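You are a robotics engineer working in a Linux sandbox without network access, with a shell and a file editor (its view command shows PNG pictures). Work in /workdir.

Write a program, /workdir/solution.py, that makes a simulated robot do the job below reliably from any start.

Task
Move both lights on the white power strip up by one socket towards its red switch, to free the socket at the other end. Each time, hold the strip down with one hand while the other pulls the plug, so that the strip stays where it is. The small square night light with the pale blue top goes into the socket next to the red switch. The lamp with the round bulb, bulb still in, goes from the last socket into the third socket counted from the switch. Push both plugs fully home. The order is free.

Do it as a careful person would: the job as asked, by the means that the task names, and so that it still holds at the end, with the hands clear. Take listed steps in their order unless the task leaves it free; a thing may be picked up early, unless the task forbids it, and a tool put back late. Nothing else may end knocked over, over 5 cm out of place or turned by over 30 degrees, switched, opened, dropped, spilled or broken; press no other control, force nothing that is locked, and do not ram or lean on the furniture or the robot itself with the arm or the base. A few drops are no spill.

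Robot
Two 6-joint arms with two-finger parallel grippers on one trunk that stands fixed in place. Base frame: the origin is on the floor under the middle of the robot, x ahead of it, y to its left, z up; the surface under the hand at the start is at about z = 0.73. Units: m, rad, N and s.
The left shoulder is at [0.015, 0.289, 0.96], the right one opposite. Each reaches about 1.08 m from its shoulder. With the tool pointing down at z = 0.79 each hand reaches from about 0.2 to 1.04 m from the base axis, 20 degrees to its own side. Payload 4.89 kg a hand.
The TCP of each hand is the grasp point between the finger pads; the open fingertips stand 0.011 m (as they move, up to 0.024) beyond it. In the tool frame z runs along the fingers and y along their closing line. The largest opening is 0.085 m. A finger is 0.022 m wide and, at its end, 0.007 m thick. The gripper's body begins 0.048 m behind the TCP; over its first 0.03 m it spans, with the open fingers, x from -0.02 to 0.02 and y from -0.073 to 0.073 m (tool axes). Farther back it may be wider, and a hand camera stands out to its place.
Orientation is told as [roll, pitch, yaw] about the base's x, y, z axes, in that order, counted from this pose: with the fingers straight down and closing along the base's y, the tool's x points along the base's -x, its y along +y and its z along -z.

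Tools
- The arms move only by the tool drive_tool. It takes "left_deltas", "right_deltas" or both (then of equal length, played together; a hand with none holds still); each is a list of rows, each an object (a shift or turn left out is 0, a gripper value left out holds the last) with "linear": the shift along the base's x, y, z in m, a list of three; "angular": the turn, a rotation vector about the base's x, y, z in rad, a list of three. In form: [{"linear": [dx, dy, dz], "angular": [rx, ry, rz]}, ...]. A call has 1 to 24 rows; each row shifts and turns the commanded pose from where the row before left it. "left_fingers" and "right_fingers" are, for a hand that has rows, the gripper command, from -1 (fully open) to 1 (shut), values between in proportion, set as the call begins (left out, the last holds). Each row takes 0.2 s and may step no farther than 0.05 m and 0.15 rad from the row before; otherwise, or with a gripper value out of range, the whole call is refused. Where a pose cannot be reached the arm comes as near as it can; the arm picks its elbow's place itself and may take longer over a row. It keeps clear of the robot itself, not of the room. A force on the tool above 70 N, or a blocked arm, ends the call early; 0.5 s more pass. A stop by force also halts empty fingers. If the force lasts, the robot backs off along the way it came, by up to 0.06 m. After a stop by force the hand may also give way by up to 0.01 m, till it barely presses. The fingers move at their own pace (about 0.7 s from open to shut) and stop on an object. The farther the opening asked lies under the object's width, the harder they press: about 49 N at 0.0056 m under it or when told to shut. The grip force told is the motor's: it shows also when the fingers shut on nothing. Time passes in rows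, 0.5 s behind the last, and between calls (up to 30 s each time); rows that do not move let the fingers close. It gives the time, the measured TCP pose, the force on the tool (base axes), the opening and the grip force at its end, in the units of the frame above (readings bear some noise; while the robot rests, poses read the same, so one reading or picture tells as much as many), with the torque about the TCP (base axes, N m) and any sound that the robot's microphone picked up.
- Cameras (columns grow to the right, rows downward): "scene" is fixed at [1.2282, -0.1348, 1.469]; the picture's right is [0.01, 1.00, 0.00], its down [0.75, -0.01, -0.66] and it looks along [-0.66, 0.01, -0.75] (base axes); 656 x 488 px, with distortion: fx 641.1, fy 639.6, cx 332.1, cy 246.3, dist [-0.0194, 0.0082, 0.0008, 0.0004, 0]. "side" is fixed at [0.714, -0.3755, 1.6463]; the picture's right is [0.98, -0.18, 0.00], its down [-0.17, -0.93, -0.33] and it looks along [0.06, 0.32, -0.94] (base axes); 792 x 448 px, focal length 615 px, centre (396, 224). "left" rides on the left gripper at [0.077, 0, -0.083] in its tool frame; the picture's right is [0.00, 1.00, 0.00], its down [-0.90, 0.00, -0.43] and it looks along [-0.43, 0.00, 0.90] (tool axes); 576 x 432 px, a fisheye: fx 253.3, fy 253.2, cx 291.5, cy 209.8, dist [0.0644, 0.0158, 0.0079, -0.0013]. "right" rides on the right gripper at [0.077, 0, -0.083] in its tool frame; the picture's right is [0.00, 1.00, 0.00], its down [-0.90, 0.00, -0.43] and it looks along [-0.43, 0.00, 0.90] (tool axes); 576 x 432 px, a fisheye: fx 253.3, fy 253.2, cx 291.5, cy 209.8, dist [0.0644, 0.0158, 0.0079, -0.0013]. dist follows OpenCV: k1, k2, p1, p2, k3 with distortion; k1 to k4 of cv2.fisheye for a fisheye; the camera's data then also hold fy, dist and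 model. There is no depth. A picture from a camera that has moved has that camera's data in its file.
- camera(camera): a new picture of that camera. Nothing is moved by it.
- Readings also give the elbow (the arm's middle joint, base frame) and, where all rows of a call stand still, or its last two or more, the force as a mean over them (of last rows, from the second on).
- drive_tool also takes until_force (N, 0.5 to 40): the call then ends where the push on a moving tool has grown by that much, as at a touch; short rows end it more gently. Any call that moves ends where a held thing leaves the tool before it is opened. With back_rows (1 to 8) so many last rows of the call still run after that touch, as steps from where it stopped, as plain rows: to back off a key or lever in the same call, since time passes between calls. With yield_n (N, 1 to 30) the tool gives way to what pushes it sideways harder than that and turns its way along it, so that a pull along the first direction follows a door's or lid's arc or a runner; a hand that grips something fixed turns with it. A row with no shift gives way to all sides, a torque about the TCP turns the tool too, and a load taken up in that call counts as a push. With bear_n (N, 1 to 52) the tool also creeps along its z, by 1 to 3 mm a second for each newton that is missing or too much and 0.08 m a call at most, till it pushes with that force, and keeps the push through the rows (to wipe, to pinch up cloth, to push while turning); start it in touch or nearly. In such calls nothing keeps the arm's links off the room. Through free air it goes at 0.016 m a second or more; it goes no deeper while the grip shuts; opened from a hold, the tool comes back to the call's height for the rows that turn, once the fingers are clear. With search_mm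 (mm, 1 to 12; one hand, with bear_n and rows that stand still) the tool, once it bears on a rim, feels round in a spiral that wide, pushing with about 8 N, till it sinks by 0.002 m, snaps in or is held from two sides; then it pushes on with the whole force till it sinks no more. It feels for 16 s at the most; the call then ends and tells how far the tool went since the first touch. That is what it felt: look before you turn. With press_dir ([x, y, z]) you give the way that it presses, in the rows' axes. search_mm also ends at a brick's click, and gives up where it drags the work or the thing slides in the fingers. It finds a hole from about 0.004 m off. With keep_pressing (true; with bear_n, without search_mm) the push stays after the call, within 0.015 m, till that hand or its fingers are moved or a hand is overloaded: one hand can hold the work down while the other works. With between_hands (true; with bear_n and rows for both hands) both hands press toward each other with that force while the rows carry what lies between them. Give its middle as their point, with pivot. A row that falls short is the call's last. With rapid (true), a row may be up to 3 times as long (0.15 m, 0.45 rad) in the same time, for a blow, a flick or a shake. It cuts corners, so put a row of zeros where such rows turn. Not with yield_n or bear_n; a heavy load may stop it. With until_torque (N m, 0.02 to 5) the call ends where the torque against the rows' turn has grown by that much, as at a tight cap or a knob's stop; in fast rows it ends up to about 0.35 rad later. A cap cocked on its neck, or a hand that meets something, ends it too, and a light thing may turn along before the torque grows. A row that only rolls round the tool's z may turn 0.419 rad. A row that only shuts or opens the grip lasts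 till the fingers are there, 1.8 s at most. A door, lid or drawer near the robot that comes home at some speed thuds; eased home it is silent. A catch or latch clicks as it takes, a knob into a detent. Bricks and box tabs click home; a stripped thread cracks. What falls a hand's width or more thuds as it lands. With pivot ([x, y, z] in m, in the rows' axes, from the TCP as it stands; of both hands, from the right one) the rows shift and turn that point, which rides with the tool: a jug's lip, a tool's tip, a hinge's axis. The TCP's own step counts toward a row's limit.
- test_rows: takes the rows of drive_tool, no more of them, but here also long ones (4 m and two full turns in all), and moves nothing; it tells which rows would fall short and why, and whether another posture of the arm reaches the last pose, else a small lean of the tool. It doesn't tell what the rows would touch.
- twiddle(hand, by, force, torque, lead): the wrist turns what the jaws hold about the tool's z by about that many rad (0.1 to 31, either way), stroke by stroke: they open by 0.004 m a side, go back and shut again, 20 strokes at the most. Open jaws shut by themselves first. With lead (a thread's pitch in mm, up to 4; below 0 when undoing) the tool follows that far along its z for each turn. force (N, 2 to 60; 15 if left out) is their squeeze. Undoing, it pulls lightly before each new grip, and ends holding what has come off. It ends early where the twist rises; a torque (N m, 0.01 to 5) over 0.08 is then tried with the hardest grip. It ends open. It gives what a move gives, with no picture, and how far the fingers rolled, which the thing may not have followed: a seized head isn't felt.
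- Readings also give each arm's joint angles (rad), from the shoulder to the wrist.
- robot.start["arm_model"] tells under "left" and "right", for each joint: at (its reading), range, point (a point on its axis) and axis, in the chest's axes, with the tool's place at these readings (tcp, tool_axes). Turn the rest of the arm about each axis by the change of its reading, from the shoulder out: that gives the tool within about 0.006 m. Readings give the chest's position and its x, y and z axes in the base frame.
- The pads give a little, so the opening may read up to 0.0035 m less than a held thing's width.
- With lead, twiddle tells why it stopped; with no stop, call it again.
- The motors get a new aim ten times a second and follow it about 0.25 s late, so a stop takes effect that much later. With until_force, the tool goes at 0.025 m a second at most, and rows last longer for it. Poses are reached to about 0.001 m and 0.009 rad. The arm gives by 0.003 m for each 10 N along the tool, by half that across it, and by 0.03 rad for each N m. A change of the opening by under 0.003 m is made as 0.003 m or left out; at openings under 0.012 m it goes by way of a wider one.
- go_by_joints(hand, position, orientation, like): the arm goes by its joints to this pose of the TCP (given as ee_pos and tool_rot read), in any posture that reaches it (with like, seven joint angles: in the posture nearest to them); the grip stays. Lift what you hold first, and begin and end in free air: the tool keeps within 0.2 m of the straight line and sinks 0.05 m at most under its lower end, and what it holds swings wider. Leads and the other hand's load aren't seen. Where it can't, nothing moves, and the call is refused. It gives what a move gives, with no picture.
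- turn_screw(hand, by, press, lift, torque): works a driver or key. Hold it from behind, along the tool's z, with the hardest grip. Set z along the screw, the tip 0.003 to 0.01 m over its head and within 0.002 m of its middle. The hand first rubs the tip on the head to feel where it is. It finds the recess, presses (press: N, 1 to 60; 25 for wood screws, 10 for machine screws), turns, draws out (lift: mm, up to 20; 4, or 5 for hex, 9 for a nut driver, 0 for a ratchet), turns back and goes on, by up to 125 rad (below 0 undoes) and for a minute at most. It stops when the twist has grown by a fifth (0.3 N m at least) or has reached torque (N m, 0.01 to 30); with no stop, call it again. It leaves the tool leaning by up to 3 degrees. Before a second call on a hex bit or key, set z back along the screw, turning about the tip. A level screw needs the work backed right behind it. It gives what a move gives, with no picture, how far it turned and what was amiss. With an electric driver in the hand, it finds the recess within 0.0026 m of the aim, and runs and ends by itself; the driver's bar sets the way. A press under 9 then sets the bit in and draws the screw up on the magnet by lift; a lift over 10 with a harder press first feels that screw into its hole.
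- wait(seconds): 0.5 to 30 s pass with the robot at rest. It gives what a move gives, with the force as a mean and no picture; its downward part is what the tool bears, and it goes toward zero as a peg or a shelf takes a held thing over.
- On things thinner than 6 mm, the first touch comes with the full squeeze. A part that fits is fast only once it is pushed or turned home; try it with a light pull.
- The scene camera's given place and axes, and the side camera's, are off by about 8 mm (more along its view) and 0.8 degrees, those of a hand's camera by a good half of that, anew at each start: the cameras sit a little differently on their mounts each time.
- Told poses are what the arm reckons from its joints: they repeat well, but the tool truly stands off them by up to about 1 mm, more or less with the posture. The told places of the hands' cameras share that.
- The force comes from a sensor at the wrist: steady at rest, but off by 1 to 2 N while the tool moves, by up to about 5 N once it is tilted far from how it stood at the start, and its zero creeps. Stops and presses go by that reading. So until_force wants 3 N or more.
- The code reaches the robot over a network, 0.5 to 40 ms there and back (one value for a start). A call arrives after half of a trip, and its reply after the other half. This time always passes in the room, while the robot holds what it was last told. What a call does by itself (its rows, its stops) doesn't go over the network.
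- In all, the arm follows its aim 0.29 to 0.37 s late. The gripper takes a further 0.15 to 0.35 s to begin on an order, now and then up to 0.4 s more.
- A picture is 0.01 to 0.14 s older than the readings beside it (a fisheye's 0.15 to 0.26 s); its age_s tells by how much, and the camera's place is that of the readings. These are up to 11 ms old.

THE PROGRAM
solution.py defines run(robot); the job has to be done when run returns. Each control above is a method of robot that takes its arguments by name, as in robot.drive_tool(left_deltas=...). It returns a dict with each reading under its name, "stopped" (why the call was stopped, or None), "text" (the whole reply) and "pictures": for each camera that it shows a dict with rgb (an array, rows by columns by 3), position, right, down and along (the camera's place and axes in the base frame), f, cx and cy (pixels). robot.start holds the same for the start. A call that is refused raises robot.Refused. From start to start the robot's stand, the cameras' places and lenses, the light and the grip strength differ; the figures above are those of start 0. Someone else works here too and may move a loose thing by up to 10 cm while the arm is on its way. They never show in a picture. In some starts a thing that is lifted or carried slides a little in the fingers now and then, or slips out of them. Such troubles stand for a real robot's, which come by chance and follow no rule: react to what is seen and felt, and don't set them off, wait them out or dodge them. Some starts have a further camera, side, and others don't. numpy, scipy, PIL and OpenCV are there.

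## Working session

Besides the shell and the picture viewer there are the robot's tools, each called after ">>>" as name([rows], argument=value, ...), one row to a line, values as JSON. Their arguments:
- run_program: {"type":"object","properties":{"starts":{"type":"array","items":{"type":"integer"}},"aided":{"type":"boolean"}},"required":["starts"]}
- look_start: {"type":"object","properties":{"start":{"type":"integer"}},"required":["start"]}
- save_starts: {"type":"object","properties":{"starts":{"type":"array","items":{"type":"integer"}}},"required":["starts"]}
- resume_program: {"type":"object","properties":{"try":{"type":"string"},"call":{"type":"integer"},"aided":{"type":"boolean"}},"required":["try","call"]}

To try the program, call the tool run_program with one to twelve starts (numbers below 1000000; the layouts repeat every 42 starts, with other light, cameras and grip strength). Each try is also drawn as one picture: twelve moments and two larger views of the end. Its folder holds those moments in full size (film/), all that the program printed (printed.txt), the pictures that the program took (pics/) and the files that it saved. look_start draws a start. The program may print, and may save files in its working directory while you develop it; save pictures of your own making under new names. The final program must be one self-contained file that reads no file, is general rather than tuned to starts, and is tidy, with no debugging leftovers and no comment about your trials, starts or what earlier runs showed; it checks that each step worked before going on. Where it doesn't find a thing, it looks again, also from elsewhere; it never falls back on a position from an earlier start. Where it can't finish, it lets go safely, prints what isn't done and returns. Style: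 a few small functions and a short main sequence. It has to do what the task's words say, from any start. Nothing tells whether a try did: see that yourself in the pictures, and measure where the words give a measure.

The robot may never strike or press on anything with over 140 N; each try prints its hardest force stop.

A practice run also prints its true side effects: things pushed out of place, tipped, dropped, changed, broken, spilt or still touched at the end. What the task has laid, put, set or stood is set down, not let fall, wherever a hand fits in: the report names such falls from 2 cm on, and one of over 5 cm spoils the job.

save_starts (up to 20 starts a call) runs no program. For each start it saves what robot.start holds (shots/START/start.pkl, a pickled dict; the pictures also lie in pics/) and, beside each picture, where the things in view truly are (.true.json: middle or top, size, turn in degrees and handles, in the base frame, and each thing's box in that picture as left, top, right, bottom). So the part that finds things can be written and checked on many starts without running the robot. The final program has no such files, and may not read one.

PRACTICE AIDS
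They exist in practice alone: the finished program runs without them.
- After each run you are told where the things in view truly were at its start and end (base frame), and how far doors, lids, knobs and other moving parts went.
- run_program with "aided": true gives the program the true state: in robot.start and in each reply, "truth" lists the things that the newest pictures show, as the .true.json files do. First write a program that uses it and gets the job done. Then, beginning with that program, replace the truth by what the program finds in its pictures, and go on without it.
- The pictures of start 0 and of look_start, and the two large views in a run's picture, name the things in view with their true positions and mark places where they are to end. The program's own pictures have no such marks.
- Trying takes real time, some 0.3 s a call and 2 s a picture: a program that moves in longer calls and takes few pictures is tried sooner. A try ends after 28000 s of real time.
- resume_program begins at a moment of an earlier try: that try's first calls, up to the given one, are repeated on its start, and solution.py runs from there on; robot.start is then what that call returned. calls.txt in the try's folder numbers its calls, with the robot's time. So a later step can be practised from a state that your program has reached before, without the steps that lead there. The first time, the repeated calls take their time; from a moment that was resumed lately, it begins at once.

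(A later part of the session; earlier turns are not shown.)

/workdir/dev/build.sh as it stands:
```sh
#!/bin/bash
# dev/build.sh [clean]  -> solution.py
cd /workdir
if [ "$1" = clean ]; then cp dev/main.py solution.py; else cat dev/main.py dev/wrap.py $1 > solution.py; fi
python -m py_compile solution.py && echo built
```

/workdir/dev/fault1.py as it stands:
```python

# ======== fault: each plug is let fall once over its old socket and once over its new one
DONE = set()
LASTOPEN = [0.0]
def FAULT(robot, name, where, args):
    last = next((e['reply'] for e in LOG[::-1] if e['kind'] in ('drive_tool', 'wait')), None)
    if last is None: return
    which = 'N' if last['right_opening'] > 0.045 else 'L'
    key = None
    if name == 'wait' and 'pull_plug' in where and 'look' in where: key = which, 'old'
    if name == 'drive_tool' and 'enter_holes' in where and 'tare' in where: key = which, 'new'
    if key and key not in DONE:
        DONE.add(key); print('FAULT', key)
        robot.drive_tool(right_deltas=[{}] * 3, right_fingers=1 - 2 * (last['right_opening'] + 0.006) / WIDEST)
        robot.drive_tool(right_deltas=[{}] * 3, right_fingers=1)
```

>>> run_program(starts=[33,35], aided=true)

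```text
start 33: the program ran to its end; ended at 223 s after 203 calls; force stops 0; side effects: none; picture: runs/015_start33/film.png
truly, at the start (base frame, m): power strip middle [0.875, -0.13, 0.75], turned -90.0 degrees; plug-in night light middle [0.875, -0.13, 0.77], turned -90.0 degrees; plug-in lamp holder middle [0.875, -0.232, 0.783], turned -90.0 degrees; plastic spoon middle [0.417, 0.204, 0.785], turned -149.0 degrees; steel nail middle [0.458, -0.013, 0.835], turned -97.0 degrees; yellow tape marker middle [0.66, -0.509, 0.73], turned -128.0 degrees; white tape marker middle [0.635, -0.529, 0.73], turned -152.0 degrees; steel nail middle [0.435, -0.197, 0.835], turned -97.0 degrees; large plastic mug middle [0.401, 0.211, 0.773], turned 120.0 degrees; yellow tape marker middle [0.738, -0.335, 0.73], turned -173.0 degrees; white tape marker middle [0.742, -0.309, 0.73], turned -99.0 degrees; steel nail middle [0.453, -0.057, 0.835], turned -97.0 degrees; frosted plastic glass middle [0.598, 0.041, 0.763], turned -70.0 degrees; yellow tape marker middle [0.659, -0.222, 0.73], turned -101.0 degrees; green tape marker middle [0.8, -0.449, 0.73], turned -92.0 degrees; steel nail middle [0.441, -0.15, 0.835], turned -97.0 degrees
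truly, at the end (base frame, m): power strip middle [0.875, -0.123, 0.75], turned -91.0 degrees; plug-in night light middle [0.881, -0.073, 0.781], turned -97.0 degrees; plug-in lamp holder middle [0.872, -0.225, 0.783], turned -91.0 degrees; led light bulb middle [0.872, -0.225, 0.857], turned -91.0 degrees; power strip switch middle [0.877, -0.026, 0.772], turned to 12.0 degrees (shut -12.0, open 12.0); plastic bowl middle [0.844, 0.226, 0.761], turned -90.0 degrees; crumpled tissue middle [0.993, 0.105, 0.747], its own corners [[0.968, 0.05, 0.752], [0.959, 0.044, 0.759], [1.058, 0.075, 0.739], [1.054, 0.074, 0.734]], 28% lying open; deep plastic plate middle [1.012, 0.115, 0.746], turned -90.0 degrees; wrist strap middle [0.693, -0.1, 0.736]; yellow tape marker middle [0.947, -0.195, 0.73], turned -114.0 degrees; tape measure middle [0.651, -0.028, 0.747], turned -143.0 degrees; blue tape marker middle [0.808, -0.244, 0.73], turned -134.0 degrees; tape lock slider middle [0.619, -0.047, 0.747], slid to 0.0 (shut 0.0, open 0.007); yellow tape marker middle [0.659, -0.222, 0.73], turned -101.0 degrees; frosted plastic glass middle [0.598, 0.041, 0.763], turned -70.0 degrees; white tape marker middle [0.824, -0.325, 0.73], turned -104.0 degrees
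truly, parts that move: power strip switch turns from -12 (shut) to 12 (open) degrees: 12 at the start, 12 to 12 on the way, 12 at the end; tape lock slider slides from 0 (shut) to 7 (open) mm: 0 at the start, 0 to 0 on the way, 0 at the end; measuring tape hook slides from 0 (shut) to 45 (open) mm: -0 at the start, -0 to -0 on the way, -0 at the end; second strip socket slides from 0 (shut) to 0 (open) mm: 0.2 at the start, 0.2 to 0.2 on the way, 0.2 at the end; first strip socket slides from 0 (shut) to 0 (open) mm: 0 at the start, 0 to 0 on the way, 0 at the end
FAULT ('N', 'old')
Going back to the night light: the night light is not in the hand.
FAULT ('N', 'new')
Going back to the night light: the night light is not in the hand.
Going back to the night light: the night light is not fully home.
Not done: moving the night light and moving the lamp, because the night light is not fully home.

start 35: the program ran to its end; ended at 295 s after 271 calls; force stops 1, the hardest at 84 N; side effects: none; picture: runs/015_start35/film.png
truly, at the start (base frame, m): power strip middle [0.825, -0.13, 0.75], turned -90.0 degrees; plug-in night light middle [0.825, -0.13, 0.77], turned -90.0 degrees; plug-in lamp holder middle [0.825, -0.232, 0.783], turned -90.0 degrees; steel nail middle [0.385, -0.197, 0.835], turned -97.0 degrees; steel nail middle [0.408, -0.013, 0.835], turned -97.0 degrees; frosted plastic glass middle [0.548, 0.041, 0.763], turned -70.0 degrees; steel nail middle [0.391, -0.15, 0.835], turned -97.0 degrees; steel nail middle [0.403, -0.057, 0.835], turned -97.0 degrees; plastic spoon middle [0.367, 0.204, 0.785], turned -149.0 degrees; measuring tape hook middle [0.561, -0.019, 0.747], slid to -0.0 (shut 0.0, open 0.045); tape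 measure middle [0.601, -0.028, 0.747], turned -143.0 degrees; steel nail middle [0.395, -0.103, 0.835], turned -97.0 degrees; yellow tape marker middle [0.609, -0.222, 0.73], turned -101.0 degrees; tape lock slider middle [0.569, -0.047, 0.747], slid to 0.0 (shut 0.0, open 0.007); yellow tape marker middle [0.688, -0.335, 0.73], turned -173.0 degrees; large plastic mug middle [0.351, 0.211, 0.773], turned 120.0 degrees
truly, at the end (base frame, m): power strip middle [0.832, -0.092, 0.75], turned -101.0 degrees; plug-in night light middle [0.841, -0.042, 0.771], turned -100.0 degrees; plug-in lamp holder middle [0.923, -0.194, 0.751], turned -41.0 degrees; power strip switch middle [0.85, 0.003, 0.772], turned to 12.0 degrees (shut -12.0, open 12.0); crumpled tissue middle [0.946, 0.11, 0.747], its own corners [[0.922, 0.054, 0.752], [0.912, 0.048, 0.759], [1.011, 0.079, 0.739], [1.007, 0.078, 0.734]], 28% lying open; deep plastic plate middle [0.965, 0.119, 0.746], turned -90.0 degrees; plastic bowl middle [0.794, 0.226, 0.761], turned -90.0 degrees; wrist strap middle [0.643, -0.1, 0.736]; tape measure middle [0.601, -0.028, 0.747], turned -143.0 degrees; tape lock slider middle [0.569, -0.047, 0.747], slid to 0.0 (shut 0.0, open 0.007); measuring tape hook middle [0.561, -0.019, 0.747], slid to -0.0 (shut 0.0, open 0.045); blue tape marker middle [0.758, -0.244, 0.73], turned -134.0 degrees; yellow tape marker middle [0.609, -0.222, 0.73], turned -101.0 degrees; frosted plastic glass middle [0.548, 0.041, 0.763], turned -70.0 degrees; yellow tape marker middle [0.897, -0.195, 0.73], turned -114.0 degrees; white tape marker middle [0.692, -0.309, 0.73], turned -99.0 degrees
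truly, parts that move: measuring tape hook slides from 0 (shut) to 45 (open) mm: -0 at the start, -0 to -0 on the way, -0 at the end; tape lock slider slides from 0 (shut) to 7 (open) mm: 0 at the start, 0 to 0 on the way, 0 at the end; power strip switch turns from -12 (shut) to 12 (open) degrees: 12 at the start, 12 to 12 on the way, 12 at the end; third strip socket slides from 0 (shut) to 0 (open) mm: 0 at the start, 0 to 0 on the way, 0 at the end; second strip socket slides from 0 (shut) to 0 (open) mm: 0 at the start, 0 to 0 on the way, 0 at the end; first strip socket slides from 0 (shut) to 0 (open) mm: 0 at the start, 0 to 0.2 on the way, 0.1 at the end; fourth strip socket slides from 0 (shut) to 0 (open) mm: 0.2 at the start, 0.1 to 0.2 on the way, 0.1 at the end
FAULT ('N', 'old')
Going back to the night light: the night light is not in the hand.
FAULT ('N', 'new')
Going back to the night light: the night light is not in the hand.
FAULT ('L', 'old')
FAULT ('L', 'new')
Going back to the lamp: a move was stopped (stopped in row 1 (right hand): the force on the tool passed its limit at 84 N (the readings are from after the stop); the commanded pose is now the measured one).
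Not done: moving the lamp, because the lamp was not found in a socket.
```

```bash
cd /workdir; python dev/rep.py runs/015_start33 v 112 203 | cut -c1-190
```

```text
112 132.9 enter_holes/tare r(875.1 -77.9 842.8) F(0.7 -0.2 0.6) o0.0 L-0 
113 134.2 enter_holes/touch_down r(875.2 -77.6 841.8) F(0.5 0.1 1.1) o0.0 L-0 stopped in row 4 (right hand): the force on the tool changed by as much as was asked; the commanded pose now lie
114 136.2 withdraw/release_plug/fingers r(875.0 -77.6 841.4) F(0.7 -0.3 0.6) o59.2 L-0 
115 137.4 withdraw/release_plug/shift/go r(839.7 -77.2 902.3) F(1.5 0.8 0.3) o59.2 L-1 
116 138.8 withdraw/rise/go l(874.7 51.2 1009.3) F(0.4 1.4 -0.5) o0.0 r(839.8 -77.3 1009.2) F(0.7 -0.2 -0.1) o59.2 L-0 
117 139.8 withdraw/go l(878.3 90.9 1010.2) F(0.0 0.7 -0.1) o0.0 L-0 
118 141.0 find_plug/look_from/travel/go r(822.5 -138.0 1009.9) F(0.5 0.3 -0.2) o59.2 L-0 
119 142.0 find_plug/look_from/travel/go r(822.8 -138.1 971.8) F(0.0 -0.2 -0.2) o59.2 L-1 
121 cam right  strip(875.0 -130.0 750.0)-90.0/0  light(881.0 -81.0 781.0)-105.0/38 holder(874.0 -232.0 783.0)-90.0/0
      look 0.002739958961148548 (874.7 -130.3 769.1 90.0)
122 144.2 look_from/travel/rise/go r(822.7 -138.1 1009.9) F(0.5 0.2 -0.9) o59.2 L-0 
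123 145.4 look_from/travel/go r(840.5 -79.9 1010.6) F(0.8 0.0 0.8) o59.2 L-0 
124 146.6 look_from/travel/go r(838.9 -78.7 908.4) F(1.2 0.4 1.7) o59.2 L0 
126 cam right  strip(875.0 -130.0 750.0)-90.0/0  light(881.0 -81.0 781.0)-105.0/38 holder(874.0 -232.0 783.0)-90.0/0
      look 0.001804475015483107 (875.4 -129.4 769.1 89.5)
      shines False (875.4 -129.4 769.1 89.5)
      shines False (875.4 -129.4 769.1 89.5)
127 149.0 take_plug/fingers r(839.0 -78.9 908.3) F(1.1 0.4 1.2) o61.9 L0 
128 150.0 take_plug/go r(846.4 -78.6 860.5) F(0.5 -0.5 1.0) o61.9 L0 
129 153.2 take_plug/go r(876.4 -78.1 808.3) F(1.0 0.3 0.4) o61.9 L0 
130 154.2 take_plug/tare r(876.3 -78.0 808.4) F(1.1 0.8 0.5) o61.9 L0 
131 156.4 take_plug/fingers r(876.6 -78.2 808.8) F(1.5 -0.2 2.7) o48.3 L0 
132 157.3 push_home/work_plug/nudge r(876.6 -78.2 808.8) F(1.0 -0.7 6.2) o48.3 L0 
133 158.1 push_home/work_plug/nudge r(876.6 -78.2 808.7) F(-0.1 -1.2 11.0) o48.3 L0 
134 158.9 push_home/work_plug/nudge r(876.5 -78.4 808.5) F(-1.8 0.2 15.1) o48.3 L0 
135 159.7 push_home/work_plug/nudge r(876.4 -78.4 808.4) F(0.8 -1.6 20.4) o48.3 L0 
136 160.5 push_home/work_plug/nudge r(876.2 -78.6 808.4) F(0.1 0.3 23.4) o48.3 L0 
137 161.3 push_home/work_plug/nudge r(876.1 -78.7 808.3) F(-0.9 -0.7 28.1) o48.3 L0 
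138 162.2 push_home/work_plug/nudge r(876.0 -78.9 808.0) F(0.7 0.1 32.1) o48.3 L0 
139 163.0 push_home/work_plug/nudge r(876.0 -78.9 807.9) F(0.4 0.0 33.8) o48.3 L0 
140 163.8 push_home/work_plug/nudge r(876.1 -78.9 807.8) F(0.0 -0.1 35.7) o48.3 L0 
141 165.6 push_home/work_plug/rock r(876.2 -78.5 806.2) F(-1.0 1.0 33.2) o48.1 L-0 
142 166.4 push_home/work_plug/nudge r(876.2 -78.4 805.7) F(-0.5 -0.4 37.0) o48.1 L0 
143 168.2 push_home/work_plug/rock r(876.0 -78.6 804.0) F(-0.5 1.7 33.1) o48.1 L0 
144 169.0 push_home/work_plug/nudge r(876.1 -78.5 802.5) F(0.1 0.1 35.6) o47.7 L0 
145 169.8 push_home/work_plug/nudge r(875.4 -78.6 799.5) F(2.8 0.4 34.5) o47.7 L0 
146 170.7 push_home/work_plug/nudge r(875.5 -78.7 796.9) F(0.3 0.0 34.4) o47.3 L0 
147 171.5 push_home/work_plug/nudge r(875.2 -78.9 793.9) F(-0.1 2.1 34.5) o47.3 L0 
148 172.3 push_home/press/nudge r(875.2 -78.9 793.9) F(1.0 0.3 32.0) o47.3 L0 
149 173.2 push_home/release_plug/press/nudge r(875.1 -79.0 793.9) F(5.2 2.1 16.0) o47.3 L0 
150 174.0 push_home/release_plug/press/nudge r(874.7 -79.1 794.5) F(3.0 1.7 5.3) o47.3 L0 
151 174.8 push_home/release_plug/press/nudge r(874.8 -79.1 794.6) F(1.7 2.0 3.8) o47.3 L0 
152 176.9 push_home/release_plug/fingers r(874.7 -79.2 794.6) F(0.9 0.0 0.7) o59.6 L0 
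153 178.1 push_home/release_plug/shift/go r(839.5 -79.9 853.6) F(0.9 0.5 0.7) o59.6 L0 
154 179.1 push_home/go r(840.5 -77.6 909.3) F(1.1 0.1 0.3) o59.6 L0 
156 cam right  strip(875.0 -127.0 750.0)-91.0/0  light(881.0 -77.0 781.0)-97.0/38 holder(873.0 -229.0 783.0)-90.0/0
      look 0.0036064021107761702 (875.0 -126.0 769.1 89.0)
      shines False (875.0 -126.0 769.1 89.0)
157 181.5 withdraw/rise/go l(878.9 90.8 1010.5) F(0.4 1.3 0.0) o0.0 r(840.6 -77.6 1009.6) F(0.7 0.1 0.4) o59.6 L0 
158 182.7 find_plug/look_from/travel/go r(821.0 -135.1 1010.6) F(0.0 0.5 -0.5) o59.6 L0 
159 183.7 find_plug/look_from/travel/go r(821.9 -134.0 971.4) F(0.3 0.3 0.3) o59.6 L0 
161 cam right  strip(875.0 -127.0 750.0)-91.0/0  light(881.0 -77.0 781.0)-97.0/38 holder(873.0 -229.0 783.0)-90.0/0
      look 0.001925905008249416 (874.2 -126.7 769.1 89.6)
162 185.9 look_from/travel/rise/go r(821.5 -134.1 1010.0) F(0.5 0.5 -0.6) o59.6 L-0 
163 187.1 look_from/travel/go r(840.0 -76.0 1009.9) F(0.2 -0.7 0.4) o59.6 L-0 
164 188.3 look_from/travel/go r(839.1 -74.6 909.1) F(0.9 0.1 0.6) o59.6 L0 
166 cam right  strip(875.0 -127.0 750.0)-91.0/0  light(881.0 -77.0 781.0)-97.0/38 holder(873.0 -229.0 783.0)-90.0/0
      look 0.0019109277942522705 (875.0 -126.2 769.1 89.0)
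      shines False (875.0 -126.2 769.1 89.0)
      shines False (875.0 -126.2 769.1 89.0)
167 190.7 take_plug/fingers r(839.2 -74.8 908.8) F(0.9 0.4 0.8) o62.4 L0 
168 191.7 take_plug/go r(845.9 -74.8 860.2) F(0.4 0.3 1.1) o62.4 L0 
169 194.9 take_plug/go r(875.9 -74.5 808.2) F(-0.1 0.4 0.3) o62.4 L0 
170 195.9 take_plug/tare r(875.9 -74.5 808.3) F(0.1 0.1 0.7) o62.4 L0 
171 197.7 take_plug/fingers r(875.9 -74.5 808.3) F(0.5 -0.2 0.5) o48.1 L-0 
172 198.6 push_home/work_plug/nudge r(875.9 -74.5 808.2) F(0.0 -0.1 4.8) o48.1 L0 
173 199.4 push_home/work_plug/nudge r(875.8 -74.6 808.2) F(-2.2 0.4 9.6) o48.1 L0 
174 200.2 push_home/work_plug/nudge r(875.8 -74.5 808.0) F(0.1 -0.6 14.3) o48.1 L0 
175 201.0 push_home/work_plug/nudge r(875.8 -74.5 808.0) F(-0.5 -0.9 17.5) o48.1 L0 
176 201.8 push_home/work_plug/nudge r(875.7 -74.6 807.8) F(-2.4 0.4 21.5) o48.1 L0 
177 202.6 push_home/work_plug/nudge r(875.7 -74.5 807.7) F(-3.7 -2.2 26.7) o48.1 L0 
178 203.4 push_home/work_plug/nudge r(875.4 -74.6 807.7) F(-1.2 0.1 29.2) o48.1 L0 
179 204.2 push_home/work_plug/nudge r(875.3 -74.6 807.5) F(-1.7 0.2 33.9) o48.1 L0 
180 205.1 push_home/work_plug/nudge r(875.3 -74.5 807.3) F(1.0 1.0 35.1) o48.1 L0 
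181 206.9 push_home/work_plug/rock r(875.1 -74.4 805.6) F(0.7 -0.4 33.7) o48.1 L0 
182 207.7 push_home/work_plug/nudge r(875.1 -74.4 805.5) F(1.5 1.2 35.5) o48.1 L0 
183 208.5 push_home/work_plug/nudge r(875.3 -74.1 803.7) F(-1.5 0.3 36.6) o48.1 L0 
184 209.3 push_home/work_plug/nudge r(875.3 -74.0 802.7) F(1.3 0.9 35.9) o47.7 L0 
185 210.1 push_home/work_plug/nudge r(875.3 -74.0 801.2) F(-1.7 0.2 35.4) o47.7 L-0 
186 211.0 push_home/work_plug/nudge r(875.1 -74.1 800.0) F(1.0 0.5 35.8) o47.7 L0 
187 211.8 push_home/work_plug/nudge r(875.2 -74.0 798.5) F(-2.0 -1.9 34.3) o47.3 L0 
188 212.6 push_home/work_plug/nudge r(875.0 -74.3 795.9) F(1.5 0.6 33.9) o47.3 L0 
189 213.4 push_home/release_plug/press/nudge r(875.0 -74.3 795.8) F(2.2 1.7 17.4) o47.3 L0 
190 214.2 push_home/release_plug/press/nudge r(874.5 -74.7 796.1) F(2.8 1.7 6.8) o47.3 L0 
191 215.0 push_home/release_plug/press/nudge r(874.6 -74.6 796.2) F(2.9 0.6 3.8) o47.3 L0 
192 215.8 push_home/release_plug/press/nudge r(874.8 -74.6 796.3) F(0.8 -0.3 3.4) o47.3 L0 
193 217.5 push_home/release_plug/fingers r(874.6 -74.6 795.1) F(0.7 0.1 0.9) o59.6 L-0 
194 218.7 push_home/release_plug/shift/go r(839.5 -74.0 855.1) F(0.8 0.0 0.4) o59.6 L0 
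195 219.7 push_home/go r(841.4 -75.0 908.8) F(0.5 -0.2 -0.3) o59.6 L0 
197 cam right  strip(875.0 -123.0 750.0)-91.0/0  light(881.0 -73.0 781.0)-97.0/38 holder(872.0 -225.0 783.0)-91.0/0
      look 0.00471805691675418 (874.7 -121.6 769.1 88.5)
      shines False (874.7 -121.6 769.1 88.5)
198 222.1 withdraw/rise/go l(878.8 90.6 1010.3) F(0.3 1.0 0.1) o0.0 r(841.5 -74.3 1009.9) F(0.9 0.4 -0.2) o59.6 L0 
199 222.9 withdraw/go l(880.8 98.5 1010.4) F(0.2 1.2 0.0) o0.0 L0 
```

```bash
cd /workdir; dev/build.sh
```

```text
built
```

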